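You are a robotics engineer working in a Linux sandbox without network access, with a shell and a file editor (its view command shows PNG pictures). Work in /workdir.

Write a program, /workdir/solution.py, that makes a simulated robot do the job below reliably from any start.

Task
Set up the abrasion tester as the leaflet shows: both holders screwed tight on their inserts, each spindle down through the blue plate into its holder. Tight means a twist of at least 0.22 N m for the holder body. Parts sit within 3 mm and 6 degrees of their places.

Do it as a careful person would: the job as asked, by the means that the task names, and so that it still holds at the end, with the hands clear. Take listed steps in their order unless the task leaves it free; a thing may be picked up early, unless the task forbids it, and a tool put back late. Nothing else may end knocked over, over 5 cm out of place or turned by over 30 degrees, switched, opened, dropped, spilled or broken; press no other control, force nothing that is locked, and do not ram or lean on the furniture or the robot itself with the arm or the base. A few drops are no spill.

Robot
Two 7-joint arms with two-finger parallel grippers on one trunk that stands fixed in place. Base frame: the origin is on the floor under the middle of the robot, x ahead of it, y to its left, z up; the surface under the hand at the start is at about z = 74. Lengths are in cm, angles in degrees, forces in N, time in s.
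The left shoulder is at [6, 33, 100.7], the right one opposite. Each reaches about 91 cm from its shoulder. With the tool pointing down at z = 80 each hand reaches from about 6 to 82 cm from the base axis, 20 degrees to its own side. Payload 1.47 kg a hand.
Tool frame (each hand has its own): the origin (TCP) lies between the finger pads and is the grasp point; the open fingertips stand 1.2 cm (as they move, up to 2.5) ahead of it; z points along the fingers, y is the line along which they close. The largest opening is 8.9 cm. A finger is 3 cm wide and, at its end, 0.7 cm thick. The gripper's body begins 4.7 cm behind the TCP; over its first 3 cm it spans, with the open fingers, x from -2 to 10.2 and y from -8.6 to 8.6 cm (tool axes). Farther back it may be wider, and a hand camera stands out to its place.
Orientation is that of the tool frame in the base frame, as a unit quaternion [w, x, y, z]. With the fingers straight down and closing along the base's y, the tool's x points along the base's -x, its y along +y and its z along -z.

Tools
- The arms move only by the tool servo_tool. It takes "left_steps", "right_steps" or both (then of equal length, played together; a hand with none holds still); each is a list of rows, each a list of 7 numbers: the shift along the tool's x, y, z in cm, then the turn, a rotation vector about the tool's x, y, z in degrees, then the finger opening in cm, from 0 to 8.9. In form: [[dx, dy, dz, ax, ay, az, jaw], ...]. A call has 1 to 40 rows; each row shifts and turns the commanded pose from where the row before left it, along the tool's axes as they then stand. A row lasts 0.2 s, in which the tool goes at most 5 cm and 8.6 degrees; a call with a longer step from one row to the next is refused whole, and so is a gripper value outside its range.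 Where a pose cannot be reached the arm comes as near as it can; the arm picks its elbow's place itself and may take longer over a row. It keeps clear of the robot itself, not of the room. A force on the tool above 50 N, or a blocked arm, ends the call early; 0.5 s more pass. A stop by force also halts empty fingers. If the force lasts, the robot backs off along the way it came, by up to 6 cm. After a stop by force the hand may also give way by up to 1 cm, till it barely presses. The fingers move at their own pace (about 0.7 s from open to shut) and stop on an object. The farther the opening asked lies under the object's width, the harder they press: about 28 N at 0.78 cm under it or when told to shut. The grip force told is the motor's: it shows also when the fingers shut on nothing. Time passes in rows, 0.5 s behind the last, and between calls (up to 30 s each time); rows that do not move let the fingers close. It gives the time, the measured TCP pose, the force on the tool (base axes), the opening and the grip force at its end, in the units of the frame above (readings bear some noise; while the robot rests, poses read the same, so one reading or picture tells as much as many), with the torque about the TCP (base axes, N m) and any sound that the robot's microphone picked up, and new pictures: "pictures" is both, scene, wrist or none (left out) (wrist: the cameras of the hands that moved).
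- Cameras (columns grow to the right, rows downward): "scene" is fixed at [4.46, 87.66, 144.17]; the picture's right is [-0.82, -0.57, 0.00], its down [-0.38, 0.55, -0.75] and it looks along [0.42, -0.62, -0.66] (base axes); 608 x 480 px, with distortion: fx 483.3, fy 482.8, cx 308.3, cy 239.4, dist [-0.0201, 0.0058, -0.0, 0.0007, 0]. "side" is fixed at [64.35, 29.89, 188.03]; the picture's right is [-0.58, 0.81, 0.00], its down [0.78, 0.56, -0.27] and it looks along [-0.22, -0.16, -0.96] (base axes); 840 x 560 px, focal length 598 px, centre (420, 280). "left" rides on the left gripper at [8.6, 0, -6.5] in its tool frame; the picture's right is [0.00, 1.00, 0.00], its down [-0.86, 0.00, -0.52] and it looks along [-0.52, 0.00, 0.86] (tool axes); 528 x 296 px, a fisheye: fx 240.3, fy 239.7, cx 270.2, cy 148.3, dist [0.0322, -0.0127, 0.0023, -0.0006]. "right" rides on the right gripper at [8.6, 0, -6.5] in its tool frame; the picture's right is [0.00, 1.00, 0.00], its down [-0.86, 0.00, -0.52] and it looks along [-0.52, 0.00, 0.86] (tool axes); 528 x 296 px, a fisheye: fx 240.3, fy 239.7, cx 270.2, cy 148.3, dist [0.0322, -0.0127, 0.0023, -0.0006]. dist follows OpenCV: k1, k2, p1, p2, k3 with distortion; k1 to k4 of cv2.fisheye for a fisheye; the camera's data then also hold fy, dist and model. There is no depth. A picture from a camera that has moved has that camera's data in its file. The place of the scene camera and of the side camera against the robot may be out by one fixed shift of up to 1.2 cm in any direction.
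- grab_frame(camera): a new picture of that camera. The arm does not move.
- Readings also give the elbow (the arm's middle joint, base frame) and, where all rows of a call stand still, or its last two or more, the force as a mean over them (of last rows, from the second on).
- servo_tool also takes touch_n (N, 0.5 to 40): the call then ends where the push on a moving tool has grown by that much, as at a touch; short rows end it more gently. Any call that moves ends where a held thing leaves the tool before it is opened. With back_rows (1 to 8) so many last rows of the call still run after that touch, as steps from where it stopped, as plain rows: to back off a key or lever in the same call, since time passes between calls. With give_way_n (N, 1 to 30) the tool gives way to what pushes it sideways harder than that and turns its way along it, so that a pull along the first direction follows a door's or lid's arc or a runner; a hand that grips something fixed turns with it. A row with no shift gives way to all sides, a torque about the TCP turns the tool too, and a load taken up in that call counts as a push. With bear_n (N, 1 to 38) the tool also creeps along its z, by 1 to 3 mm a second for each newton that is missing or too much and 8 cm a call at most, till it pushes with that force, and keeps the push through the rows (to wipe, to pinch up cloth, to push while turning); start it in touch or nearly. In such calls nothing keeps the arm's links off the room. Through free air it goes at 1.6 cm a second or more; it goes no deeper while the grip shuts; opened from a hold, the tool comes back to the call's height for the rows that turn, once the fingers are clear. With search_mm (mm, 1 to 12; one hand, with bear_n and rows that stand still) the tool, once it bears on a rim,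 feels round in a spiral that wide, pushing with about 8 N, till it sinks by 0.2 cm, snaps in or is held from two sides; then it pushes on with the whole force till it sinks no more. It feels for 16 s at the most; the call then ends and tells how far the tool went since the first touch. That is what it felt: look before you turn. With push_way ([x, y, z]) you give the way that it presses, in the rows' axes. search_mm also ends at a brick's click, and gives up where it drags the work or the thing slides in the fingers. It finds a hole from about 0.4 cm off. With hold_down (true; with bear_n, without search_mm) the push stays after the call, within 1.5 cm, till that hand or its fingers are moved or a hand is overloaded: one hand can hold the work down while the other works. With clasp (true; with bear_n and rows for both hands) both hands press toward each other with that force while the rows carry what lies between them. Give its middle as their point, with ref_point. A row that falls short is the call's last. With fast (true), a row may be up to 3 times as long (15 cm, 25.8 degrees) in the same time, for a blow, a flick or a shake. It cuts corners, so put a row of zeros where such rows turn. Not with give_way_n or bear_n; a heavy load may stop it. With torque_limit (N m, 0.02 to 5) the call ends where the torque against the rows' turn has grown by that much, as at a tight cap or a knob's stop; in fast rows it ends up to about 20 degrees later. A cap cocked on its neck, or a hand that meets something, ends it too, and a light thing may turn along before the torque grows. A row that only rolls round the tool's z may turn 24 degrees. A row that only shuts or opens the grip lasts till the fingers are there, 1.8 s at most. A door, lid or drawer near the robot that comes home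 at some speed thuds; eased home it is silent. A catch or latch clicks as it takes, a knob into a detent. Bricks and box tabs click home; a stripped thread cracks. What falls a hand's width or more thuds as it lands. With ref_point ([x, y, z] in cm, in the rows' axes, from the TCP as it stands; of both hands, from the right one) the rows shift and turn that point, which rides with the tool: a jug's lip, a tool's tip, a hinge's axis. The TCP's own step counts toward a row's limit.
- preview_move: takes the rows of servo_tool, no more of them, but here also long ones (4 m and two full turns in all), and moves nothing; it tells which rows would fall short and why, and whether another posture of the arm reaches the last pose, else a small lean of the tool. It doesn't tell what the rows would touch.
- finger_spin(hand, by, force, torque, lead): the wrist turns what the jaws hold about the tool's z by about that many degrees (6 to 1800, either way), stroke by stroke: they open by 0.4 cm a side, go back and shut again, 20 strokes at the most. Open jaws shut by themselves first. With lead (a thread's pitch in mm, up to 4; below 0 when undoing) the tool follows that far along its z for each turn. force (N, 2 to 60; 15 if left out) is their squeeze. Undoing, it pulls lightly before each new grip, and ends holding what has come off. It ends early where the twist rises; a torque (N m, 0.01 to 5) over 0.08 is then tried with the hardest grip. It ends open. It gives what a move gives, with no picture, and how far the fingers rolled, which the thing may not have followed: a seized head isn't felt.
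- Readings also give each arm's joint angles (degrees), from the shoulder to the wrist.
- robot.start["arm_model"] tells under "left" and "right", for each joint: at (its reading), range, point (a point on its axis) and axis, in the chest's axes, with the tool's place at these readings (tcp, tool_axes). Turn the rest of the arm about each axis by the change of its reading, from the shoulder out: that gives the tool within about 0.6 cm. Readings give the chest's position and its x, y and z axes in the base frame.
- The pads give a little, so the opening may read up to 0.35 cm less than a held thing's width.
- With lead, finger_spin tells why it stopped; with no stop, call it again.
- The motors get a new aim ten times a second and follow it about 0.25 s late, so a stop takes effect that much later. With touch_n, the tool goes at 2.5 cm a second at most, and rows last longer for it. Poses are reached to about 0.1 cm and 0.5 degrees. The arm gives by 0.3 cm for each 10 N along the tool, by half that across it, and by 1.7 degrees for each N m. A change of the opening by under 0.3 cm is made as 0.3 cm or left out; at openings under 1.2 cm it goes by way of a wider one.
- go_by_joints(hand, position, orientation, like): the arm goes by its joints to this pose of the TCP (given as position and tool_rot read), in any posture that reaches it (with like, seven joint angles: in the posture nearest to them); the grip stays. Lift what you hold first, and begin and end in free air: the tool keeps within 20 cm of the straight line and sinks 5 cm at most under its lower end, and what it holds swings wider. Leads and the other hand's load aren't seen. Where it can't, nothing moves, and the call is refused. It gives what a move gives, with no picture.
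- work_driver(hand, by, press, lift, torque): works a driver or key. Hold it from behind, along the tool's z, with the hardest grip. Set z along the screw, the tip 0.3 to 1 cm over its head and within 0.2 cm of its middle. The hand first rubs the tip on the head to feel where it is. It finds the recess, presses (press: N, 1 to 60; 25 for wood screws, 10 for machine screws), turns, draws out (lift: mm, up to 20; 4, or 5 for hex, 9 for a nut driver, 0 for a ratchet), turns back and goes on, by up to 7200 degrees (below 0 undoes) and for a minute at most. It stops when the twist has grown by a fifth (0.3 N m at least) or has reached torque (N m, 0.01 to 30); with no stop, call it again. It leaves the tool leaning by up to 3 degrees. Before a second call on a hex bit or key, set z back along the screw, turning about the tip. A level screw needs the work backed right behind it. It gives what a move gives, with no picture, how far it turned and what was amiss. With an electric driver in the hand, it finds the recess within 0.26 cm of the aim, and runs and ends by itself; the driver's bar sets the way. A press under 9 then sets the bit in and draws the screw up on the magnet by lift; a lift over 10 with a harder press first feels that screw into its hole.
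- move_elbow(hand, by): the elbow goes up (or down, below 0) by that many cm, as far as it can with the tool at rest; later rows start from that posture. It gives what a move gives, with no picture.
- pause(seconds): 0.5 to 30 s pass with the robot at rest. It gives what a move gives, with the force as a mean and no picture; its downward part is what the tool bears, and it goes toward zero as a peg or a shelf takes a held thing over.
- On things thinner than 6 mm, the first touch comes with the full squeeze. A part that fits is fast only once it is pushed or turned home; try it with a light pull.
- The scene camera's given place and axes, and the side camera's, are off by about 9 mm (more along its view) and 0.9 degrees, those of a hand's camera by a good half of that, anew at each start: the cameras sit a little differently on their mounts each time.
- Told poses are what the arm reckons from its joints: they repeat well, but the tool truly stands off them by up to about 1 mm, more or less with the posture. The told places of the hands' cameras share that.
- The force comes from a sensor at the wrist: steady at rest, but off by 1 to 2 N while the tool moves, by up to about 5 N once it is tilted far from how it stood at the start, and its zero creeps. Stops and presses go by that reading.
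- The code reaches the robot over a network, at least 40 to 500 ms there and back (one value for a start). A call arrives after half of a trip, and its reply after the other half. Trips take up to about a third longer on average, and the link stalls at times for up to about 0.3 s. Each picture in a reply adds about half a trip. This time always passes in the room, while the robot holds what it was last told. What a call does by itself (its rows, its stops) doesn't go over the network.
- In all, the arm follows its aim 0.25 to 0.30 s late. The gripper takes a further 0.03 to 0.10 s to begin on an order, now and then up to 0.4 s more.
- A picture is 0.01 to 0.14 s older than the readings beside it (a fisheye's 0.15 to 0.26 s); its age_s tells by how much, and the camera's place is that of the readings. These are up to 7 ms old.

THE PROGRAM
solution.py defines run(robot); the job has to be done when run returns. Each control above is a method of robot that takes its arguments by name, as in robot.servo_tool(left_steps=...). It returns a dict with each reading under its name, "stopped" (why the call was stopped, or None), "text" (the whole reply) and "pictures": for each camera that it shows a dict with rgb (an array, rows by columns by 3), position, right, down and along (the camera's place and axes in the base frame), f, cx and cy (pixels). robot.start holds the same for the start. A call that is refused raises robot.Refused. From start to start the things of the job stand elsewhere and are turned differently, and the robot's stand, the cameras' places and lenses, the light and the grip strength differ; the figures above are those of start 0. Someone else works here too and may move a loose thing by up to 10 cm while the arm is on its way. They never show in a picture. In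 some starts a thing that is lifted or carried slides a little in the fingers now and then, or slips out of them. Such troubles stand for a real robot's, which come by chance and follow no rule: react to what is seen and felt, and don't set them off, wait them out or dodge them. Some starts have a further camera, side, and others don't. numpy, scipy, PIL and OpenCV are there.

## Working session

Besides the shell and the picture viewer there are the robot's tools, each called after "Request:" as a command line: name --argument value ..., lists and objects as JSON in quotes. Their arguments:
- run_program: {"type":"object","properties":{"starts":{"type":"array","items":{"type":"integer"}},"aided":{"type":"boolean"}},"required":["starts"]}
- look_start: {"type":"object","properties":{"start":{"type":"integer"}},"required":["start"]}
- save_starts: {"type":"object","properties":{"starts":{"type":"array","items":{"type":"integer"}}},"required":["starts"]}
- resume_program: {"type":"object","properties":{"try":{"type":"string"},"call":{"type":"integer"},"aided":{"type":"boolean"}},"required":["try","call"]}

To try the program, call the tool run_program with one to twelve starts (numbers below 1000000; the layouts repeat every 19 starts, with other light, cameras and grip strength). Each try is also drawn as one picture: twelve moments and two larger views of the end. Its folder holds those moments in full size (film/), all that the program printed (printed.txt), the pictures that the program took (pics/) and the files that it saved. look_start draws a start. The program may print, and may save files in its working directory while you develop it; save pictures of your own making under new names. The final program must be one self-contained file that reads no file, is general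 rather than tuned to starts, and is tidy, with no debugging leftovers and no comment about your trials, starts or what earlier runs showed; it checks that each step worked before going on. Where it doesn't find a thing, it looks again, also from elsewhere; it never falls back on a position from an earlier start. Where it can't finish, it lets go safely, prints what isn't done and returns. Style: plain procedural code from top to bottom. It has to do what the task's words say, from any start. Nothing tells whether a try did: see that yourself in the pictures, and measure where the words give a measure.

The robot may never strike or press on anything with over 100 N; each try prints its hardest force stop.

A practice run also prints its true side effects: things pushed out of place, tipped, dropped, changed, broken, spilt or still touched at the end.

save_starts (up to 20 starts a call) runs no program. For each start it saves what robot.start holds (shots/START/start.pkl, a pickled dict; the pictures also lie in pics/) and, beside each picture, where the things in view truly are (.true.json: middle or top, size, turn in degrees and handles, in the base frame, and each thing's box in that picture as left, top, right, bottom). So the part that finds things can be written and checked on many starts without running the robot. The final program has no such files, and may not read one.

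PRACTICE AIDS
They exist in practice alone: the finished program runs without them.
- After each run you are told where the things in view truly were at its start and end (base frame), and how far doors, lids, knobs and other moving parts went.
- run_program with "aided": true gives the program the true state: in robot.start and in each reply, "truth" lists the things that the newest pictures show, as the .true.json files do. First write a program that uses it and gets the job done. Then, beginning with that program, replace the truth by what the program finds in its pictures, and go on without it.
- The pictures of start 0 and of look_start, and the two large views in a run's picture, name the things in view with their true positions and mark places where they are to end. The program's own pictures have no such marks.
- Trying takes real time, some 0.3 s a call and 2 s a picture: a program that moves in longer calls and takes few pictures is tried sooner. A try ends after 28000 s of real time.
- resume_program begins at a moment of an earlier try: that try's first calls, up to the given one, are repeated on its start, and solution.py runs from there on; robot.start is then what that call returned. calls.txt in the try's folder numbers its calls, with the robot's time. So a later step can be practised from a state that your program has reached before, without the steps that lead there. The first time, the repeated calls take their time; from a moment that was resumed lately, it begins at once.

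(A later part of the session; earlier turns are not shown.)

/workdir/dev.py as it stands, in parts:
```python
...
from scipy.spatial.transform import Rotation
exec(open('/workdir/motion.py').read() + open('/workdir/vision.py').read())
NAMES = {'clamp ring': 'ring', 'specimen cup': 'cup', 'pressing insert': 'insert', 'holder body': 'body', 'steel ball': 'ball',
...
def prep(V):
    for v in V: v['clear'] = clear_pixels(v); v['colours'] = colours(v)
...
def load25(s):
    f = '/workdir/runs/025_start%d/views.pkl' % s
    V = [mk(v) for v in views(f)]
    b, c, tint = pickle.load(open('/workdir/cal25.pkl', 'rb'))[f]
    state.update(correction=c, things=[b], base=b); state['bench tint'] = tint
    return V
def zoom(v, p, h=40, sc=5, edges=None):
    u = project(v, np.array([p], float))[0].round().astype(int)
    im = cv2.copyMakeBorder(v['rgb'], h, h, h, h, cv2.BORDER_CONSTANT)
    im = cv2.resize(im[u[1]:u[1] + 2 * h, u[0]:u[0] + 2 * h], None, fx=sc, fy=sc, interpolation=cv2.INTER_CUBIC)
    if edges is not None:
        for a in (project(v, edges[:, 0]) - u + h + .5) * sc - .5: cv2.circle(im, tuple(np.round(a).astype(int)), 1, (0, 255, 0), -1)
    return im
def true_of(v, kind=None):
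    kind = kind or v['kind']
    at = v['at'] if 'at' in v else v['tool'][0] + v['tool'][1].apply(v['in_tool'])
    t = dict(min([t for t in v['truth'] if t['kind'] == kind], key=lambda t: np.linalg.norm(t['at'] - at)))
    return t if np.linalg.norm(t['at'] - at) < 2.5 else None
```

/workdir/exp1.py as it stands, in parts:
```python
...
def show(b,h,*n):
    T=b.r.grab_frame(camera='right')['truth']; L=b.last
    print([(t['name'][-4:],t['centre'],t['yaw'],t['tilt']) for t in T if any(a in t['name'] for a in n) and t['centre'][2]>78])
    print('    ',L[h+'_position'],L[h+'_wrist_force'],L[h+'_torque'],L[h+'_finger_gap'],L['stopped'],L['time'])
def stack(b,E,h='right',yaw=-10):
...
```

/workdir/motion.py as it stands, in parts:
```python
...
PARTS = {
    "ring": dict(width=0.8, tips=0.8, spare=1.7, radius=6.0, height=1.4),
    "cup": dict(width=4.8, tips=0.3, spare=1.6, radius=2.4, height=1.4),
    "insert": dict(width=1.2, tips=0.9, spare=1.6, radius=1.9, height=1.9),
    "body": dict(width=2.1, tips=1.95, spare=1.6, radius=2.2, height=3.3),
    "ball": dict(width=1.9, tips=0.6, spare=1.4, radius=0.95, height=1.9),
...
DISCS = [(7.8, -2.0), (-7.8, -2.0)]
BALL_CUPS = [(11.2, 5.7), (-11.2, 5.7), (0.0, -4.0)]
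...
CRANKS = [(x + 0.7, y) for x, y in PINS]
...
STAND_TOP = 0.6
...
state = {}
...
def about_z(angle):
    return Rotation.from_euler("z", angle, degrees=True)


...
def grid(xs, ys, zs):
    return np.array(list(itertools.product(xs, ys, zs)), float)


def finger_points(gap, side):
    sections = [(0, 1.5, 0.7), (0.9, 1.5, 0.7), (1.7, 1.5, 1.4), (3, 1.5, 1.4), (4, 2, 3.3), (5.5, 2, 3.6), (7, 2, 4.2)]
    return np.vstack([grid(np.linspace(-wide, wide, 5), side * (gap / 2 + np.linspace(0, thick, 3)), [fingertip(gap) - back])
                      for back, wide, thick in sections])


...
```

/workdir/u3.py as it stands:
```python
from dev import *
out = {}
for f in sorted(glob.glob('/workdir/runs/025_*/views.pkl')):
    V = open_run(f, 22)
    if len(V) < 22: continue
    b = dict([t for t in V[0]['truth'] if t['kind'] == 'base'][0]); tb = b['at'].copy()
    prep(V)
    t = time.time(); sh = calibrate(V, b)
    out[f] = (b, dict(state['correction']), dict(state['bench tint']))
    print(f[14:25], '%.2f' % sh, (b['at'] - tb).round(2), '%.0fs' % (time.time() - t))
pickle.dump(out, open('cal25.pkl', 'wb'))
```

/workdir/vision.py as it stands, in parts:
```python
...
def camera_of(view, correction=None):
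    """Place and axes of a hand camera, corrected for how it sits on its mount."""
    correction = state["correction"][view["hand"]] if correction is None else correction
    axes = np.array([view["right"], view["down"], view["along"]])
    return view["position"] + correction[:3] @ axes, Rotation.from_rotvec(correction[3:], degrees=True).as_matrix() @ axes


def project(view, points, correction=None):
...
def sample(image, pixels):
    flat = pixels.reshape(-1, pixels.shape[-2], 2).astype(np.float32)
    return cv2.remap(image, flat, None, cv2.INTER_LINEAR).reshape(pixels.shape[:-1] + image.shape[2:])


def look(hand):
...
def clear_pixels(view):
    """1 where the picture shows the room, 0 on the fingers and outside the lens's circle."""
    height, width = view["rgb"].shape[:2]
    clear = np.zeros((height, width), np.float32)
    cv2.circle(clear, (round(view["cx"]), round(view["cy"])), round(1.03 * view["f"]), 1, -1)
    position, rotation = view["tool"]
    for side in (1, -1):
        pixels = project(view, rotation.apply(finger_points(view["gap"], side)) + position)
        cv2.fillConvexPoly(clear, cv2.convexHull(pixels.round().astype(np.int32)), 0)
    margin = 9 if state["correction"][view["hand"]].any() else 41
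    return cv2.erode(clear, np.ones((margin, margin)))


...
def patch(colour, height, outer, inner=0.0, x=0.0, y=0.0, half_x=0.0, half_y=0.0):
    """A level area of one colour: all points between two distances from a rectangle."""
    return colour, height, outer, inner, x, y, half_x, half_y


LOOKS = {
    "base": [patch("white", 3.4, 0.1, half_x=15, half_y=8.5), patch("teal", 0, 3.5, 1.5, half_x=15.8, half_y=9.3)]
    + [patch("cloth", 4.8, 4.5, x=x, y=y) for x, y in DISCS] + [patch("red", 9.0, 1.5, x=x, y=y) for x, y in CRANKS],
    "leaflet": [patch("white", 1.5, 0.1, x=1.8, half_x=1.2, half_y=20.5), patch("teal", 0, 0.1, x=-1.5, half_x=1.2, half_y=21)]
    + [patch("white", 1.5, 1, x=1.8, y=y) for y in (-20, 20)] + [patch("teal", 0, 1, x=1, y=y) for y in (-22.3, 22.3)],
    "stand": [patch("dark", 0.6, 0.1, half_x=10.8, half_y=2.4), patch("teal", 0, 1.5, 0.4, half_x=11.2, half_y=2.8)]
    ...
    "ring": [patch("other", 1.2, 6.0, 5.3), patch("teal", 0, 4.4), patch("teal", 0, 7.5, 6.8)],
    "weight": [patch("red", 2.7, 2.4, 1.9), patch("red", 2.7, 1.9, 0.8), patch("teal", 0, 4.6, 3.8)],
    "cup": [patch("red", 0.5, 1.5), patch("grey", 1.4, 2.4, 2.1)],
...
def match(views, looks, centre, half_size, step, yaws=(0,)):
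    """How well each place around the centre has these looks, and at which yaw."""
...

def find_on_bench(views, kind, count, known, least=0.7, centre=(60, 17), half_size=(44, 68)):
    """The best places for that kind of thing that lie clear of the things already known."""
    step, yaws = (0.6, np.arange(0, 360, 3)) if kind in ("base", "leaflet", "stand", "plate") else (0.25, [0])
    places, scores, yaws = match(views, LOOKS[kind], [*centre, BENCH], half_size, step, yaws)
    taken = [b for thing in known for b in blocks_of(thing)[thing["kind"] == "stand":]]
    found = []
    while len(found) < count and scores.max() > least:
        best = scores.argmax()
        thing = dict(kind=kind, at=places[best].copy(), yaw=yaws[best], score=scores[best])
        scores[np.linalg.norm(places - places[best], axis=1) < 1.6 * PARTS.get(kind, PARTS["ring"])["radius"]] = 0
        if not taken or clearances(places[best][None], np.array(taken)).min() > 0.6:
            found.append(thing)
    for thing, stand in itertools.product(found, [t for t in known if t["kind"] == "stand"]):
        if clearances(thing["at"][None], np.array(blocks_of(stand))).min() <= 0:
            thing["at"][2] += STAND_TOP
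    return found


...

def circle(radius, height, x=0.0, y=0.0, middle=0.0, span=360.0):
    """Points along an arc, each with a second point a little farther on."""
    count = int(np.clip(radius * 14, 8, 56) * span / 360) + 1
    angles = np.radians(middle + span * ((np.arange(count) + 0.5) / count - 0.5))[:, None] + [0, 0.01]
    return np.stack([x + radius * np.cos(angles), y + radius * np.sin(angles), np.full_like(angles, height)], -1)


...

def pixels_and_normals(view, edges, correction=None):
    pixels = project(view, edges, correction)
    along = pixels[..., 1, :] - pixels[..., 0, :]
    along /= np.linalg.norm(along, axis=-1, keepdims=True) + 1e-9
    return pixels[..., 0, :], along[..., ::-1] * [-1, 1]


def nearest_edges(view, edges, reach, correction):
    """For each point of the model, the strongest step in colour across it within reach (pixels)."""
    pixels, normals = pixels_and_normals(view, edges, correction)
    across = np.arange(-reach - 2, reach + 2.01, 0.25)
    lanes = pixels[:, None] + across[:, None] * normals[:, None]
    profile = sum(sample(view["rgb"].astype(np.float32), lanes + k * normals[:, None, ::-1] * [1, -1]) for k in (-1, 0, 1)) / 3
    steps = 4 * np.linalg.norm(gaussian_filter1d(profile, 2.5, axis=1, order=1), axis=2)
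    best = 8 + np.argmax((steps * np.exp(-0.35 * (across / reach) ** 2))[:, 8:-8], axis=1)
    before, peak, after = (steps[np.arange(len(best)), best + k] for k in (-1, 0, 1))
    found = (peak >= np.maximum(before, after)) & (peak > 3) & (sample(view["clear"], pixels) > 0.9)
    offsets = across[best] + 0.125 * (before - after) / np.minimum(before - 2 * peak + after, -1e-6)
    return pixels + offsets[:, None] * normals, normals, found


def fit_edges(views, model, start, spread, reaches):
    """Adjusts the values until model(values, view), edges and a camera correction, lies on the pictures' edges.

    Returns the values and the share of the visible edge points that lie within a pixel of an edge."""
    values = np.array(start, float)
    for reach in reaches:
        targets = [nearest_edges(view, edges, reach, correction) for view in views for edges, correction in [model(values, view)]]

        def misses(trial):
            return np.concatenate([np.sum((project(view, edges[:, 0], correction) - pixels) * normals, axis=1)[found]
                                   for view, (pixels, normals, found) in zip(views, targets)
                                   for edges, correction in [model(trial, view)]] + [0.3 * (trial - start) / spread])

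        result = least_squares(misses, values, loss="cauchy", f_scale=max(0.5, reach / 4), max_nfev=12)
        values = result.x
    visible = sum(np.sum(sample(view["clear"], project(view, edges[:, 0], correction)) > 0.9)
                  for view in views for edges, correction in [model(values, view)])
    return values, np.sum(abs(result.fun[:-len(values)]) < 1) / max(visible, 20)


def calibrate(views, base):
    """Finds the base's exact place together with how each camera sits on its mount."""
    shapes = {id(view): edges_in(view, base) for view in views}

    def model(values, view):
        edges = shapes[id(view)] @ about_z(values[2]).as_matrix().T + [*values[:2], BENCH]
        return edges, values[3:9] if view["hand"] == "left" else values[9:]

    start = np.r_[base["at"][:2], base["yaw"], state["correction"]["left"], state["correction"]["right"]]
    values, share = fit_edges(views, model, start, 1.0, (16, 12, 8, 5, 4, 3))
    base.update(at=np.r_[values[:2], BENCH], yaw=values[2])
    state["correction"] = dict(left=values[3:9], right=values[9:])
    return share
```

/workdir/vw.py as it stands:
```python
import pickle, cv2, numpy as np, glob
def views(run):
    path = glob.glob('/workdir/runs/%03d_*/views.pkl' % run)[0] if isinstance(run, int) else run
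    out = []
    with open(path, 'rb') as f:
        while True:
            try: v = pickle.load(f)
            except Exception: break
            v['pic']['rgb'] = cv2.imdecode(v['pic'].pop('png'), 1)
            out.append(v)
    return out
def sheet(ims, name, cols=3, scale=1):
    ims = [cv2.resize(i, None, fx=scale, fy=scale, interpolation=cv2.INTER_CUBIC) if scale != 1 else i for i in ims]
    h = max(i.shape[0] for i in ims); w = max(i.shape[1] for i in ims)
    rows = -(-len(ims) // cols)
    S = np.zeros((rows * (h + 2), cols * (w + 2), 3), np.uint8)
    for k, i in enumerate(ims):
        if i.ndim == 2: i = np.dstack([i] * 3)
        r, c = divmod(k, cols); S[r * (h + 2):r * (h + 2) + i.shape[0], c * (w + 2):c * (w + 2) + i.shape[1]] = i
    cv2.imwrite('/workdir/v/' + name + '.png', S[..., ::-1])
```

View /workdir/v/a.png

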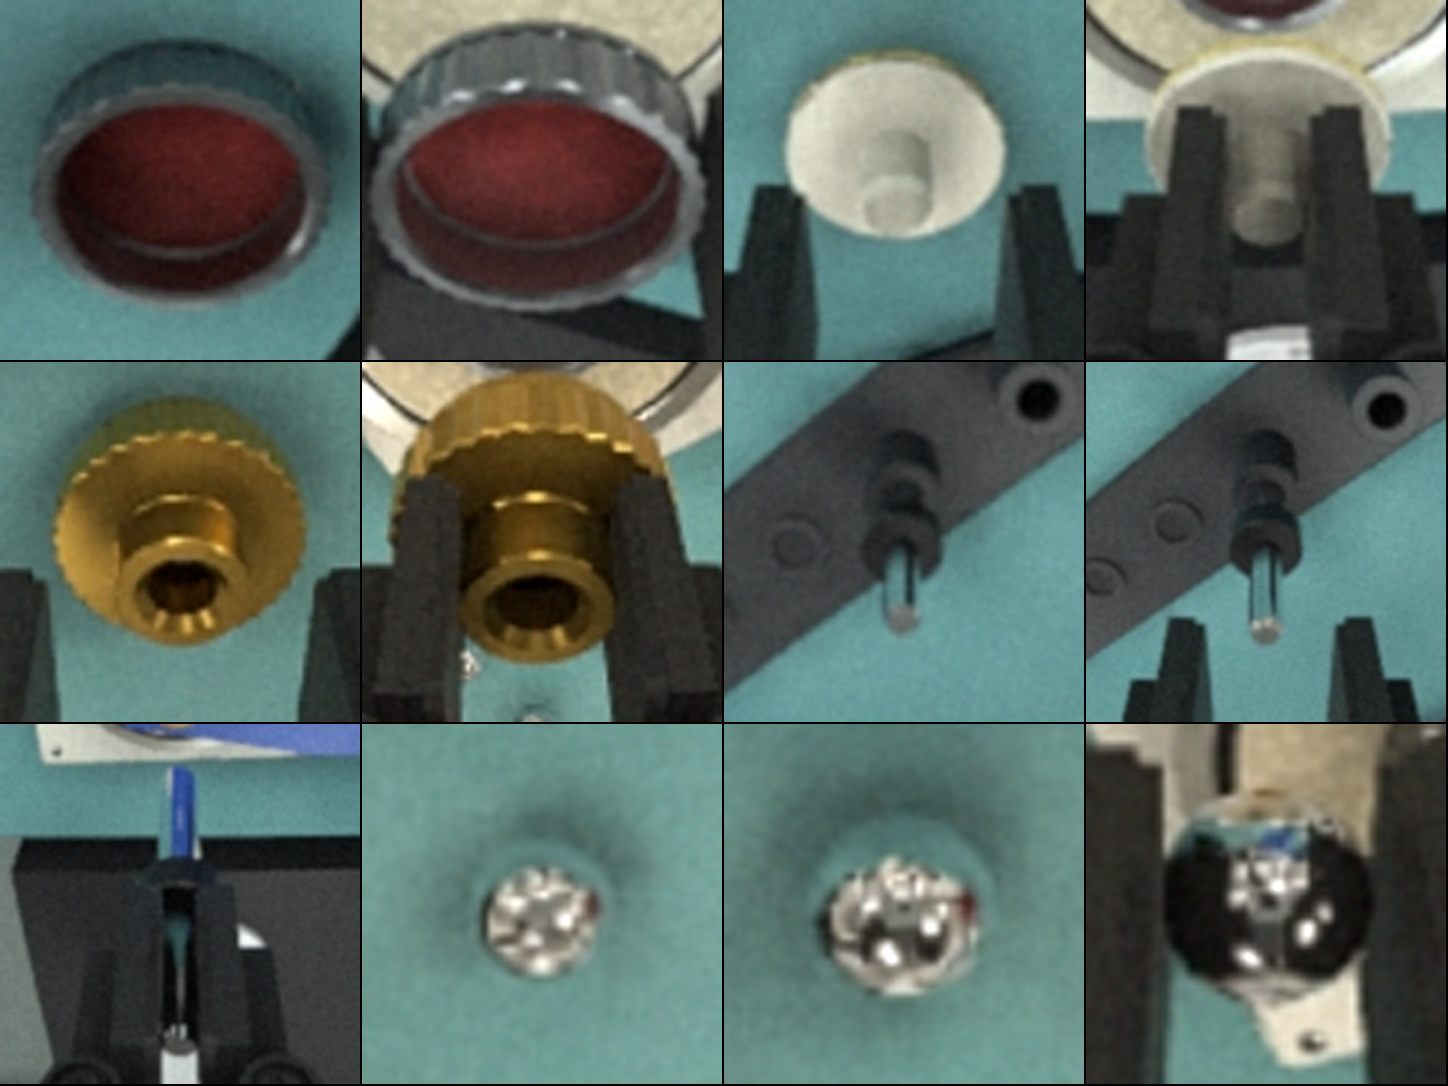

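```bash
cd /workdir && cat > u5.py <<'E'
from dev import *
import sys
# rims: (radius, height, which): which = all / near (wall faces eye) / far
M = {
 'ring': [[6.0, 1.4, 'all'], [5.3, 1.4, 'all'], [6.0, 0, 'near'], [5.3, 0, 'far']],
 'cup': [[2.0, 1.4, 'all'], [2.38, 1.4, 'all'], [2.38, 0, 'near']],
 'insert': [[0.6, 1.9, 'all'], [1.9, 0.45, 'all'], [1.9, 0.0, 'near']],
 'body': [[1.05, 3.3, 'all'], [2.17, 1.7, 'all'], [2.17, 0.4, 'near'], [0.5, 3.1, 'all']],
 'weight': [[2.5, 2.7, 'all'], [2.5, 0, 'near'], [0.47, 2.7, 'all']],
 'spindle': [[0.36, 9.6, 'all'], [1.0, 6.15, 'all'], [1.0, 5.3, 'near']],
}
def rim(eye, r, z, which, n):
    a = (np.arange(n) + .5)[:, None] / n * 2 * np.pi + [0, .01]
    e = np.stack([r * np.cos(a), r * np.sin(a), np.full_like(a, z)], -1)
    return e
def sel(eye, r, z, which, n):
    e = rim(eye, r, z, which, n)[:, 0]
    facing = np.sum((eye - e)[:, :2] * e[:, :2], 1) / r
    return np.ones(n, bool) if which == 'all' else facing > .5 if which == 'near' else facing < -.5
data = {k: [] for k in M}
for s in (38, 39, 40, 41, 44, 45, 47, 48, 50, 51, 53):
    V = load25(s)
    for v in V:
        if v['tag'] in ('close', 'near') and v['kind'] in M and true_of(v):
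            v['clear'] = clear_pixels(v); v['corr'] = state['correction'][v['hand']]; v['t'] = true_of(v); data[v['kind']].append(v)
ims = []
for kind, rims in M.items():
    D = data[kind][:24]; n = 60 if kind == 'ring' else 36
    par = np.array([r[:2] for r in rims], float); off = np.zeros((len(D), 3))
    S = [[sel(camera_of(v, v['corr'])[0] - v['t']['at'], *r, n) for r in rims] for v in D]
    def E(i, par, off): return np.vstack([rim(None, *par[j], None, n)[S[i][j]] for j in range(len(rims))]) + D[i]['t']['at'] + off[i]
    p0 = par.copy()
    for reach in (5, 3, 2, 2):
        T = [nearest_edges(v, E(i, par, off), reach, v['corr']) for i, v in enumerate(D)]
        def un(x): return x[:par.size].reshape(-1, 2), np.c_[x[par.size:].reshape(-1, 2), np.zeros(len(D))]
        def res(x):
            p, o = un(x)
            return np.concatenate([np.sum((project(v, E(i, p, o)[:, 0], v['corr']) - T[i][0]) * T[i][1], 1)[T[i][2]] for i, v in enumerate(D)] + [[100 * (p[0, 1] - p0[0, 1])]])
        r = least_squares(res, np.r_[par.ravel(), off[:, :2].ravel()], loss='cauchy', f_scale=.5, max_nfev=10)
        par, off = un(r.x)
    tool = np.array([v['tool'][1].inv().apply(o) for v, o in zip(D, off)])[:, :2]
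    print(kind, len(D), par.round(2).tolist(), 'inl %.2f' % np.mean(abs(r.fun) < 1))
    for tag in ('close', 'near'):
        m = [v['tag'] == tag for v in D]; print('    ', tag, 'mean', tool[m].mean(0).round(2), 'sd', tool[m].std(0).round(2))
    i = 1; state['correction'][D[i]['hand']] = D[i]['corr']
    ims.append(cv2.resize(zoom(D[i], D[i]['t']['at'] + [0, 0, PARTS[kind]['height'] * .6], 110 if kind == 'ring' else 55, 4 if kind == 'ring' else 7, E(i, par, off)), (480, 480), interpolation=cv2.INTER_AREA))
sheet(ims, 'a', 3)
E
python u5.py
```

```text
ring 24 [[5.98, 1.42], [5.28, 1.33], [5.66, -0.75], [5.34, 0.03]] inl 0.98
     close mean [0.03 0.02] sd [0.05 0.04]
     near mean [0.   0.04] sd [0.06 0.03]
cup 21 [[2.0, 1.33], [2.35, 1.41], [2.39, 0.17]] inl 0.98
     close mean [ 0.01 -0.05] sd [0.07 0.09]
     near mean [-0.   -0.02] sd [0.08 0.07]
insert 17 [[0.6, 1.9], [1.88, 0.64], [1.88, 0.64]] inl 0.97
     close mean [ 0.09 -0.03] sd [0.07 0.06]
     near mean [ 0.1 -0. ] sd [0.07 0.07]
body 6 [[1.06, 3.55], [2.11, 2.18], [1.94, 0.55], [0.56, 3.37]] inl 0.97
     close mean [0.19 0.02] sd [0.04 0.04]
     near mean [0.23 0.03] sd [0.04 0.04]
weight 8 [[2.5, 2.7], [2.49, 0.07], [0.44, 2.61]] inl 1.00
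     close mean [-0.01 -0.  ] sd [0.04 0.1 ]
     near mean [-0.05  0.01] sd [0.05 0.08]
spindle 8 [[0.37, 9.6], [0.98, 6.32], [0.95, 5.46]] inl 0.96
     close mean [ 0.08 -0.03] sd [0.07 0.06]
     near mean [ 0.08 -0.01] sd [0.07 0.06]
```

View /workdir/v/a.png

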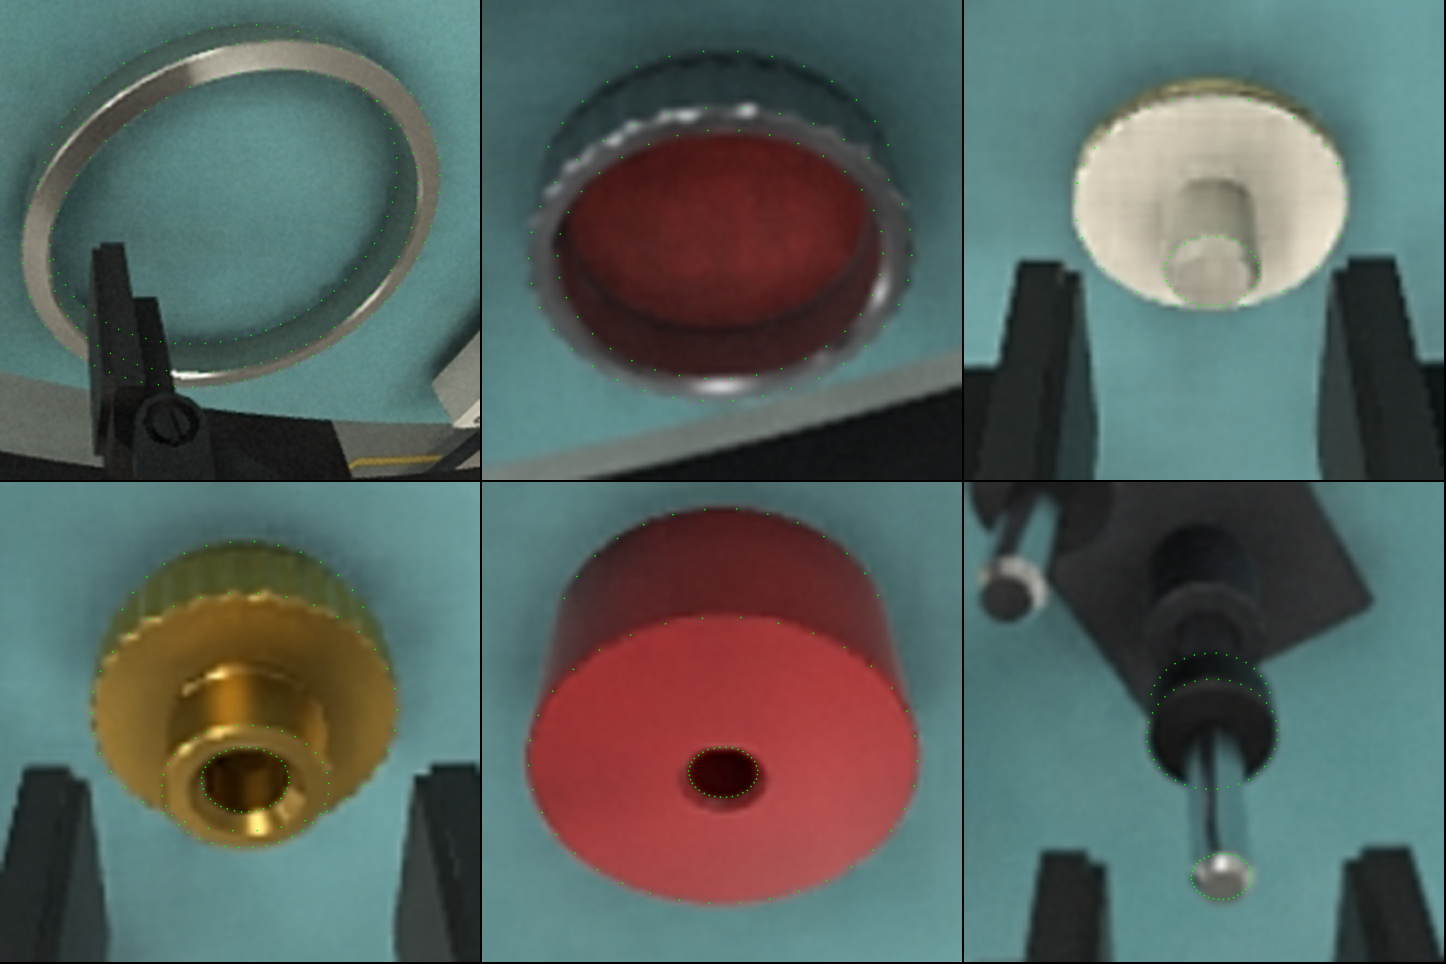

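```bash
cd /workdir && python - <<'E'
import re
s = open('vision.py').read()
s = s.replace('''    for side in (1, -1):
        pixels = project(view, rotation.apply(finger_points(view["gap"], side)) + position)
        cv2.fillConvexPoly(clear, cv2.convexHull(pixels.round().astype(np.int32)), 0)
    margin = 9 if''', '''    for side in (1, -1):
        sections = project(view, rotation.apply(finger_points(view["gap"], side)) + position).reshape(-1, 15, 2)
        for pair in zip(sections, sections[1:]):
            cv2.fillConvexPoly(clear, cv2.convexHull(np.vstack(pair).round().astype(np.int32)), 0)
    margin = 7 if''')
open('vision.py', 'w').write(s)
s = open('u5.py').read()
s = s.replace("+ [[100 * (p[0, 1] - p0[0, 1])]])", "+ [np.repeat(4 * x[par.size:], 3)] + [np.repeat(2 * (p - p0).ravel(), 3)])")
s = s.replace("('close', 'near') and", "('close', 'near', 'high') and (v['tag'] != 'high' or v['kind'] != 'ring') and").replace("for tag in ('close', 'near'):", "for tag in ('close', 'near', 'high'):")
s = s.replace("[:24]", "[:33]").replace(", [6.0, 0, 'near'], [5.3, 0, 'far']]", "]").replace("[1.9, 0.45, 'all'], [1.9, 0.0, 'near']]", "[1.9, 0.5, 'all']]").replace("[2.17, 1.7, 'all'], [2.17, 0.4, 'near']", "[2.12, 1.85, 'all'], [1.95, 0.2, 'near']")
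s = s.replace("    i = 1; state", "    i = 2; state").replace("480, 480", "400, 400")
s = s.replace("ims.append(cv2.resize(zoom(D[i], D[i]['t']['at']", "D[i]['rgb'] = (D[i]['rgb'] * (.6 + .4 * D[i]['clear'][..., None])).astype(np.uint8); ims.append(cv2.resize(zoom(D[i], D[i]['t']['at']")
open('u5.py', 'w').write(s)
E
python u5.py 2>&1 | grep -v Warn
```

```text
  m = [v['tag'] == tag for v in D]; print('    ', tag, 'mean', tool[m].mean(0).round(2), 'sd', tool[m].std(0).round(2))
  ret = um.true_divide(
  ret = _var(a, axis=axis, dtype=dtype, out=out, ddof=ddof,
  arrmean = um.true_divide(arrmean, div, out=arrmean,
  ret = um.true_divide(
ring 33 [[5.98, 1.43], [5.27, 1.35]] inl 0.99
     close mean [0.05 0.03] sd [0.06 0.05]
     near mean [0.02 0.04] sd [0.06 0.04]
     high mean [nan nan] sd [nan nan]
cup 30 [[2.0, 1.31], [2.35, 1.4], [2.38, 0.13]] inl 0.98
     close mean [ 0.01 -0.05] sd [0.07 0.09]
     near mean [-0.01 -0.02] sd [0.08 0.07]
     high mean [-0.04 -0.01] sd [0.04 0.05]
insert 25 [[0.61, 1.83], [1.88, 0.57]] inl 0.96
     close mean [ 0.06 -0.02] sd [0.07 0.06]
     near mean [ 0.05 -0.  ] sd [0.06 0.07]
     high mean [-0.06  0.03] sd [0.05 0.06]
body 8 [[1.09, 3.35], [2.14, 1.96], [1.94, 0.17], [0.57, 3.18]] inl 0.97
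     close mean [0.08 0.02] sd [0.04 0.03]
     near mean [0.06 0.03] sd [0.04 0.03]
     high mean [-0.05 -0.04] sd [0.01 0.07]
weight 12 [[2.49, 2.73], [2.49, 0.13], [0.44, 2.63]] inl 0.98
     close mean [0.01 0.  ] sd [0.05 0.1 ]
     near mean [-0.03  0.01] sd [0.05 0.08]
     high mean [-0.03 -0.  ] sd [0.04 0.04]
spindle 12 [[0.38, 9.55], [0.99, 6.22], [0.94, 5.28]] inl 0.97
     close mean [ 0.05 -0.03] sd [0.07 0.06]
     near mean [ 0.02 -0.01] sd [0.07 0.06]
     high mean [0.02 0.01] sd [0.05 0.05]
```

View /workdir/v/a.png

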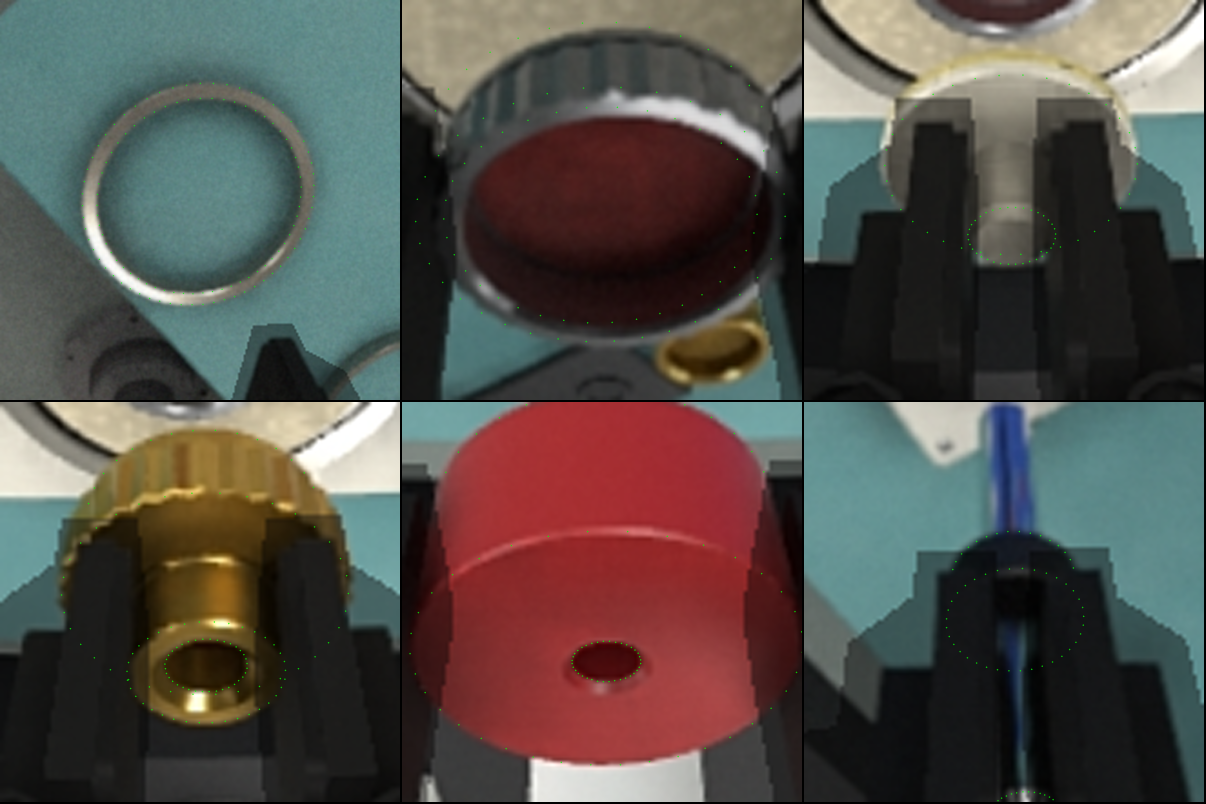

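```bash
cd /workdir && python - <<'E'
s = open('vision.py').read()
a = s.index('def circle(radius'); b = s.index('def pixels_and_normals')
s = s[:a] + '''# The rims of the round parts: radius, height, and whether only the side toward the eye shows.
RIMS = {
    "ring": [(5.98, 1.42, False), (5.28, 1.37, False)],
    "cup": [(2.0, 1.31, False), (2.35, 1.4, False), (2.38, 0.13, True)],
    "insert": [(0.61, 1.82, False), (1.88, 0.55, False)],
    "body": [(1.09, 3.3, False), (0.57, 3.13, False), (2.14, 1.91, False), (1.94, 0.12, True)],
    "spindle": [(0.38, 9.55, False), (0.99, 6.2, False), (0.96, 5.28, True)],
    "weight": [(2.49, 2.72, False), (0.44, 2.62, False), (2.49, 0.12, True)],
}
PLATE_OUTLINE = [(12.8, 6.6), (12.8, 3.6), (10, -5), (1.8, -6.6), (-1.8, -6.6), (-10, -5), (-12.8, 3.6), (-12.8, 6.6)]


def circle(radius, height, x=0.0, y=0.0, middle=0.0, span=360.0):
    """Points along an arc, each with a second point a little farther on."""
    count = int(np.clip(radius * 20, 12, 72) * span / 360) + 1
    angles = np.radians(middle + span * ((np.arange(count) + 0.5) / count - 0.5))[:, None] + [0, 0.01]
    return np.stack([x + radius * np.cos(angles), y + radius * np.sin(angles), np.full_like(angles, height)], -1)


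def line(start, end, count):
    steps = (np.arange(count)[:, None, None] + [[0.5], [0.51]]) / count
    return np.array(start) + steps * np.subtract(end, start)


def outline(corners, height):
    return np.vstack([line([*a, height], [*b, height], int(np.linalg.norm(np.subtract(a, b))) + 2)
                      for a, b in zip(corners, corners[1:] + corners[:1])])


def drum(eye, radius, bottom, top, x=0.0, y=0.0):
    """The outline of an upright cylinder: the far half of its top and the near half of its bottom."""
    toward = np.degrees(np.arctan2(eye[1] - y, eye[0] - x))
    return np.vstack([circle(radius, top, x, y, toward + 180, 170), circle(radius, bottom, x, y, toward, 170)])


def slot(x, y, way):
    along, across = about_z(way).apply([[1.12, 0, 0], [0, 0.615, 0]])
    middle = np.array([x, y, 0.44])
    return np.vstack([line(middle - along + side * across, middle + along + side * across, 5) for side in (1, -1)]
                     + [circle(0.615, 0.44, *(middle + side * along)[:2], way + 90 - 90 * side, 180) for side in (1, -1)])


def edges_of(kind, eye):
    """The edges that a thing shows to an eye, both in the thing's own frame."""
    if kind == "base":
        sides = [line([-14, y, 3.17], [14, y, 3.17], 24) for y in (-9.3, 9.3) if eye[1] / y < 0.8]
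        ends = [line([x, -8, 3.17], [x, 8, 3.17], 14) for x in (-15.8, 15.8) if eye[0] / x < 0.9]
        return np.vstack(sides + ends + [circle(4.95, 4.8, x, y) for x, y in DISCS]
                         + [drum(eye, 1.27, 7.3, 8.4, x, y) for x, y in BALL_CUPS]
                         + [drum(eye, 1.47, 8.3, 9.15, x, y) for x, y in CRANKS]
                         + [circle(0.3, 3.5, x, y) for x in (-14.8, 14.8) for y in (-8.3, 8.3)])
    if kind == "plate":
        return np.vstack([outline(PLATE_OUTLINE, 0.44), slot(5.5, 5.05, 0), slot(-5.5, 5.05, 0), slot(0, 3.82, 90)]
                         + [circle(1.18, 2.57, x, -2.9) for x in (-7.8, 7.8)])
    if kind == "stand":
        return outline([(11.2, 2.8), (11.2, -2.8), (-11.2, -2.8), (-11.2, 2.8)], STAND_TOP)
    if kind == "ball":
        # What stands out on the polished ball is the mirrored horizon.
        middle = np.array([0, 0, 0.95])
        normals = circle(2, 0) / 2 + (eye - middle) / np.linalg.norm(eye - middle)
        return middle + 0.95 * normals / np.linalg.norm(normals, axis=-1, keepdims=True)
    toward, away = np.degrees(np.arctan2(eye[1], eye[0])), np.hypot(*eye[:2])
    return np.vstack([circle(radius, height, middle=toward, span=2 * np.degrees(np.arccos(radius / away)) - 10 if near else 360)
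                      for radius, height, near in RIMS[kind] if not near or away > 1.3 * radius])


def edges_in(view, thing):
    return edges_of(thing["kind"], about_z(-thing["yaw"]).apply(camera_of(view)[0] - thing["at"]))


''' + s[b:]
a = s.index('def calibrate(')
s = s[:a] + '''def edge_strength(view, edges):
    """How clearly the picture shows these edges (0 to 1), for any number of trial poses."""
    smooth = cv2.GaussianBlur(view["rgb"].astype(np.float32), (0, 0), 0.9)
    pixels, normals = pixels_and_normals(view, edges)
    steps = np.linalg.norm(sample(smooth, pixels + normals) - sample(smooth, pixels - normals), axis=-1)
    clear = sample(view["clear"], pixels)
    return np.sum(clear * steps / (steps + 25), -1) / (clear.sum(-1) + 3)


def measure(view, thing, free, span=0.6):
    """Fits the thing's pose to a picture; free lists which of x, y, z, tilt x, tilt y, yaw may change.

    Returns the thing as it is seen, with its tilt and with how clearly its edges show."""
    shape = edges_in(view, thing)

    def posed(values):
        change = np.zeros(6)
        change[free] = values
        rotation = Rotation.from_rotvec(change[3:], degrees=True) * about_z(thing["yaw"])
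        return change, shape @ rotation.as_matrix().T + thing["at"] + change[:3]

    steps = np.arange(-round(span / 0.05), round(span / 0.05) + 1) * 0.05
    shifts = grid(*[steps if axis in free and (axis < 2 or len(free) == 1) else [0] for axis in range(3)])
    strength = edge_strength(view, posed(0)[1] + shifts[:, None, None])
    start = np.r_[shifts[np.argmax(strength - 0.05 * np.linalg.norm(shifts, axis=1))], 0, 0, 0][free]
    spread = np.array([0.3, 0.3, 0.3, 3, 3, 3])[free]
    reaches = (3, 2) if max(free) < 3 else (8, 5, 3, 2)
    change, edges = posed(fit_edges([view], lambda values, _: (posed(values)[1], None), start, spread, reaches)[0])
    return dict(kind=thing["kind"], at=thing["at"] + change[:3], yaw=thing["yaw"] + change[5], tilt=change[3:5],
                clarity=edge_strength(view, edges))


''' + s[a:]
s = s.replace('''def fit_edges(''', '''def fit_edges(''')
open('vision.py', 'w').write(s)
E
cat > u6.py <<'E'
from dev import *
np.set_printoptions(precision=2, suppress=True, linewidth=200)
rng = np.random.default_rng(0)
R = {}
for s in (38, 39, 40, 41, 44, 45, 47, 48, 50, 51, 53):
    V = load25(s)
    for v in V:
        if v['tag'] in ('near', 'placed', 'screwed') and true_of(v):
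            v['clear'] = clear_pixels(v); t = true_of(v); k = t['kind']
            if t['tilt'] > 3: continue
            if v['tag'] == 'near' and k not in ('spindle',) and t['at'][2] < 74.3: t['at'][2] = 74
            g = dict(t, at=t['at'] + [*rng.uniform(-.4, .4, 2), 0], yaw=t['yaw'] + (rng.uniform(-2, 2) if k == 'plate' else 0))
            free = [0, 1, 5] if k == 'plate' else [0, 1]
            t0 = time.time(); m = measure(v, g, free, 0.8); dt = time.time() - t0
            e = v['tool'][1].inv().apply(m['at'] - t['at'])
            fake = []
            for d in (1.5, 2.5, 4):
                a = rng.uniform(0, 6.3); f = measure(v, dict(t, at=t['at'] + [d * np.cos(a), d * np.sin(a), 0]), free, 0.8); fake.append(f['clarity'])
            R.setdefault((k, v['tag']), []).append([*e[:2], m['yaw'] - t['yaw'], m['clarity'], max(fake), dt])
for k, r in R.items():
    r = np.array(r); print(k, len(r), 'mean', r[:, :3].mean(0), 'max', abs(r[:, :3]).max(0), 'clar min %.2f med %.2f fake max %.2f' % (r[:, 3].min(), np.median(r[:, 3]), r[:, 4].max()), '%.2fs' % r[:, 5].mean())
E
python u6.py
```

```text
('ring', 'near') 20 mean [0.   0.04 0.  ] max [0.18 0.14 0.  ] clar min 0.51 med 0.58 fake max 0.36 0.11s
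('ring', 'placed') 15 mean [0.03 0.   0.  ] max [0.2  0.09 0.  ] clar min 0.55 med 0.61 fake max 0.51 0.09s
('cup', 'near') 10 mean [-0.01 -0.02  0.  ] max [0.14 0.16 0.  ] clar min 0.50 med 0.59 fake max 0.54 0.07s
('cup', 'placed') 8 mean [-0.03  0.01  0.  ] max [0.12 0.15 0.  ] clar min 0.57 med 0.65 fake max 0.57 0.07s
('insert', 'near') 8 mean [ 0.04 -0.    0.  ] max [0.16 0.15 0.  ] clar min 0.60 med 0.63 fake max 0.46 0.04s
('insert', 'placed') 8 mean [ 0.04 -0.02  0.  ] max [0.13 0.1  0.  ] clar min 0.62 med 0.66 fake max 0.52 0.05s
('body', 'near') 3 mean [0.03 0.02 0.  ] max [0.08 0.05 0.  ] clar min 0.56 med 0.56 fake max 0.36 0.07s
('body', 'placed') 2 mean [0.03 0.01 0.  ] max [0.07 0.04 0.  ] clar min 0.61 med 0.62 fake max 0.51 0.07s
('body', 'screwed') 2 mean [ 0.   -0.02  0.  ] max [0.   0.04 0.  ] clar min 0.55 med 0.60 fake max 0.51 0.07s
('ball', 'near') 5 mean [-0.09 -0.    0.  ] max [0.19 0.07 0.  ] clar min 0.50 med 0.54 fake max 0.46 0.04s
('plate', 'near') 2 mean [-0.    0.03 -0.07] max [0.04 0.04 0.31] clar min 0.58 med 0.61 fake max 0.27 0.16s
('plate', 'placed') 2 mean [-0.01 -0.   -0.9 ] max [0.13 0.12 1.61] clar min 0.55 med 0.61 fake max 0.56 0.15s
('spindle', 'near') 4 mean [ 0.01 -0.01  0.  ] max [0.12 0.09 0.  ] clar min 0.50 med 0.51 fake max 0.29 0.04s
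('spindle', 'placed') 4 mean [ 0.07 -0.    0.  ] max [0.14 0.13 0.  ] clar min 0.52 med 0.55 fake max 0.53 0.04s
('weight', 'near') 4 mean [-0.03  0.01  0.  ] max [0.09 0.15 0.  ] clar min 0.63 med 0.64 fake max 0.64 0.06s
('weight', 'placed') 4 mean [-0.   -0.02  0.  ] max [0.06 0.07 0.  ] clar min 0.62 med 0.66 fake max 0.32 0.06s
('ball', 'placed') 3 mean [0.24 0.23 0.  ] max [0.39 0.48 0.  ] clar min 0.58 med 0.62 fake max 0.60 0.03s
```

```bash
cd /workdir && python - <<'E'
s = open('vision.py').read()
s = s.replace('''    change, edges = posed(fit_edges([view], lambda values, _: (posed(values)[1], None), start, spread, reaches)[0])
    return dict(kind=thing["kind"], at=thing["at"] + change[:3], yaw=thing["yaw"] + change[5], tilt=change[3:5],
                clarity=edge_strength(view, edges))''', '''    values, share = fit_edges([view], lambda trial, _: (posed(trial)[1], None), start, spread, reaches)
    change = posed(values)[0]
    return dict(kind=thing["kind"], at=thing["at"] + change[:3], yaw=thing["yaw"] + change[5], tilt=change[3:5], share=share)''')
s = s.replace("with its tilt and with how clearly its edges show", "with its tilt and the share of its edges that were found")
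s = s.replace('''def find_on_bench(''', '''def resemblance(view, thing):
    """How well the picture has the thing's own colours where it is believed to be (0 to 1)."""
    looks = [look for look in LOOKS[thing["kind"]] if look[0] not in ("teal", "dull")]
    return match([view], looks, thing["at"], (0, 0), 0.15, [thing["yaw"]])[1][0]


def find_on_bench(''')
s = s.replace('''    "weight": [patch("red"''', '''    "spindle": [patch("other", 6.2, 0.9, 0.5)],
    "weight": [patch("red"''')
open('vision.py', 'w').write(s)
s = open('u6.py').read()
s = s.replace("v['clear'] = clear_pixels(v);", "prep([v]);").replace("fake.append(f['clarity'])", "fake.append([f['share'], resemblance(v, f)])")
s = s.replace("m['clarity'], max(fake), dt])", "m['share'], resemblance(v, m), *max(fake, key=min), max(f[0] for f in fake)])")
s = s[:s.index('for k, r in R')] + '''for k, r in R.items():
    r = np.array(r); print(k, len(r), 'share min %.2f med %.2f colour min %.2f med %.2f' % (r[:, 3].min(), np.median(r[:, 3]), r[:, 4].min(), np.median(r[:, 4])), 'fake worst', r[np.argmax(r[:, 5:7].min(1)), 5:7], 'share max %.2f' % r[:, 7].max())
'''
open('u6.py', 'w').write(s)
E
python u6.py
```

```text
('ring', 'near') 20 share min 0.39 med 0.60 colour min 0.71 med 0.73 fake worst [0.3  0.38] share max 0.31
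('ring', 'placed') 15 share min 0.47 med 0.62 colour min 1.00 med 1.00 fake worst [0.34 1.  ] share max 0.34
('cup', 'near') 10 share min 0.54 med 0.58 colour min 0.90 med 0.93 fake worst [0.29 0.83] share max 0.29
('cup', 'placed') 8 share min 0.60 med 0.69 colour min 1.00 med 1.00 fake worst [0.33 0.85] share max 0.33
('insert', 'near') 8 share min 0.58 med 0.73 colour min 0.80 med 0.95 fake worst [0.29 0.53] share max 0.29
('insert', 'placed') 8 share min 0.43 med 0.54 colour min 0.96 med 0.98 fake worst [0.39 0.85] share max 0.39
('body', 'near') 3 share min 0.56 med 0.56 colour min 0.97 med 0.97 fake worst [0.26 0.85] share max 0.26
('body', 'placed') 2 share min 0.61 med 0.62 colour min 1.00 med 1.00 fake worst [0.32 0.86] share max 0.39
('body', 'screwed') 2 share min 0.62 med 0.64 colour min 0.66 med 0.83 fake worst [0.46 0.78] share max 0.46
('ball', 'near') 5 share min 0.46 med 0.49 colour min 0.64 med 0.70 fake worst [0.46 0.51] share max 0.50
('plate', 'near') 2 share min 0.57 med 0.64 colour min 0.15 med 0.16 fake worst [0.19 0.17] share max 0.27
('plate', 'placed') 2 share min 0.27 med 0.43 colour min 0.70 med 0.74 fake worst [0.35 0.77] share max 0.35
('spindle', 'near') 4 share min 0.60 med 0.70 colour min 0.68 med 0.73 fake worst [0.31 0.78] share max 0.33
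('spindle', 'placed') 4 share min 0.57 med 0.63 colour min 1.00 med 1.00 fake worst [0.38 1.  ] share max 0.38
('weight', 'near') 4 share min 0.51 med 0.71 colour min 0.85 med 0.97 fake worst [0.69 1.  ] share max 0.69
('weight', 'placed') 4 share min 0.51 med 0.66 colour min 0.99 med 1.00 fake worst [0.25 0.41] share max 0.25
('ball', 'placed') 3 share min 0.44 med 0.56 colour min 0.79 med 0.89 fake worst [0.41 0.86] share max 0.41
```

```bash
cd /workdir && python - <<'E'
s = open('vision.py').read()
s = s.replace('''    best = 8 + np.argmax((steps * np.exp(-0.35 * (across / reach) ** 2))[:, 8:-8], axis=1)
    before, peak, after = (steps[np.arange(len(best)), best + k] for k in (-1, 0, 1))
    found = (peak >= np.maximum(before, after)) & (peak > 3) & (sample(view["clear"], pixels) > 0.9)''',
'''    peaks = steps * (steps >= np.maximum(np.roll(steps, 1, 1), np.roll(steps, -1, 1)))
    best = 8 + np.argmax((peaks * np.exp(-0.5 * (across / reach) ** 2))[:, 8:-8], axis=1)
    before, peak, after = (steps[np.arange(len(best)), best + k] for k in (-1, 0, 1))
    found = (peaks[np.arange(len(best)), best] > 4) & (sample(view["clear"], pixels) > 0.9)''')
open('vision.py', 'w').write(s)
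s = open('u6.py').read()
s = s.replace("'share max %.2f' % r[:, 7].max())", "'share max %.2f' % r[:, 7].max(), 'err', r[:, :2].mean(0), r[:, :2].std(0), abs(r[:, :3]).max(0))").replace("'fake worst', r[np.argmax(r[:, 5:7].min(1)), 5:7], ", "")
open('u6.py', 'w').write(s)
E
python u3.py; python u6.py
```

```text
025_start38 0.76 [-0.08  0.1   0.  ] 3s
025_start39 0.76 [0.04 0.08 0.  ] 3s
025_start40 0.82 [0.07 0.05 0.  ] 3s
025_start41 0.79 [-0.04 -0.05  0.  ] 4s
025_start44 0.83 [ 0.   -0.01  0.  ] 3s
025_start45 0.80 [0.01 0.04 0.  ] 3s
025_start47 0.79 [-0.03  0.    0.  ] 4s
025_start48 0.81 [ 0.09 -0.04  0.  ] 3s
025_start50 0.80 [0.02 0.03 0.  ] 4s
025_start51 0.80 [-0.11  0.01  0.  ] 4s
025_start53 0.79 [0.05 0.01 0.  ] 3s
('ring', 'near') 20 share min 0.77 med 0.85 colour min 0.71 med 0.73 share max 0.45 err [-0.    0.04] [0.07 0.04] [0.18 0.14 0.  ]
('ring', 'placed') 15 share min 0.79 med 0.85 colour min 1.00 med 1.00 share max 0.55 err [ 0.03 -0.  ] [0.07 0.04] [0.15 0.09 0.  ]
('cup', 'near') 10 share min 0.76 med 0.84 colour min 0.90 med 0.94 share max 0.51 err [-0.02 -0.02] [0.08 0.07] [0.15 0.15 0.  ]
('cup', 'placed') 8 share min 0.80 med 0.92 colour min 1.00 med 1.00 share max 0.52 err [-0.03  0.01] [0.05 0.08] [0.13 0.15 0.  ]
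('insert', 'near') 8 share min 0.89 med 0.92 colour min 0.80 med 0.95 share max 0.52 err [ 0.04 -0.01] [0.06 0.06] [0.15 0.15 0.  ]
('insert', 'placed') 8 share min 0.71 med 0.76 colour min 0.96 med 0.98 share max 0.61 err [ 0.03 -0.02] [0.04 0.05] [0.12 0.08 0.  ]
('body', 'near') 3 share min 0.79 med 0.82 colour min 0.97 med 0.97 share max 0.36 err [0.02 0.02] [0.04 0.03] [0.07 0.05 0.  ]
('body', 'placed') 2 share min 0.83 med 0.84 colour min 1.00 med 1.00 share max 0.62 err [0.02 0.01] [0.04 0.03] [0.06 0.04 0.  ]
('body', 'screwed') 2 share min 0.79 med 0.83 colour min 0.66 med 0.83 share max 0.59 err [-0.   -0.02] [0.   0.02] [0.   0.04 0.  ]
('ball', 'near') 5 share min 0.73 med 0.78 colour min 0.64 med 0.70 share max 0.73 err [-0.1 -0. ] [0.08 0.05] [0.2  0.07 0.  ]
('plate', 'near') 2 share min 0.84 med 0.88 colour min 0.15 med 0.16 share max 0.31 err [-0.01  0.04] [0.03 0.  ] [0.04 0.04 0.38]
('plate', 'placed') 2 share min 0.45 med 0.66 colour min 0.70 med 0.74 share max 0.47 err [-0.    0.01] [0.12 0.1 ] [0.12 0.11 1.39]
('spindle', 'near') 4 share min 0.74 med 0.86 colour min 0.68 med 0.73 share max 0.40 err [ 0.   -0.01] [0.07 0.06] [0.12 0.1  0.  ]
('spindle', 'placed') 4 share min 0.79 med 0.82 colour min 1.00 med 1.00 share max 0.60 err [0.06 0.  ] [0.05 0.06] [0.13 0.11 0.  ]
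('weight', 'near') 4 share min 0.96 med 0.98 colour min 0.85 med 0.98 share max 0.98 err [-0.04  0.01] [0.05 0.08] [0.09 0.15 0.  ]
('weight', 'placed') 4 share min 0.87 med 0.88 colour min 0.99 med 1.00 share max 0.89 err [-0.   -0.02] [0.04 0.04] [0.06 0.07 0.  ]
('ball', 'placed') 3 share min 0.61 med 0.71 colour min 0.78 med 0.79 share max 0.76 err [0.31 0.31] [0.19 0.17] [0.55 0.47 0.  ]
```

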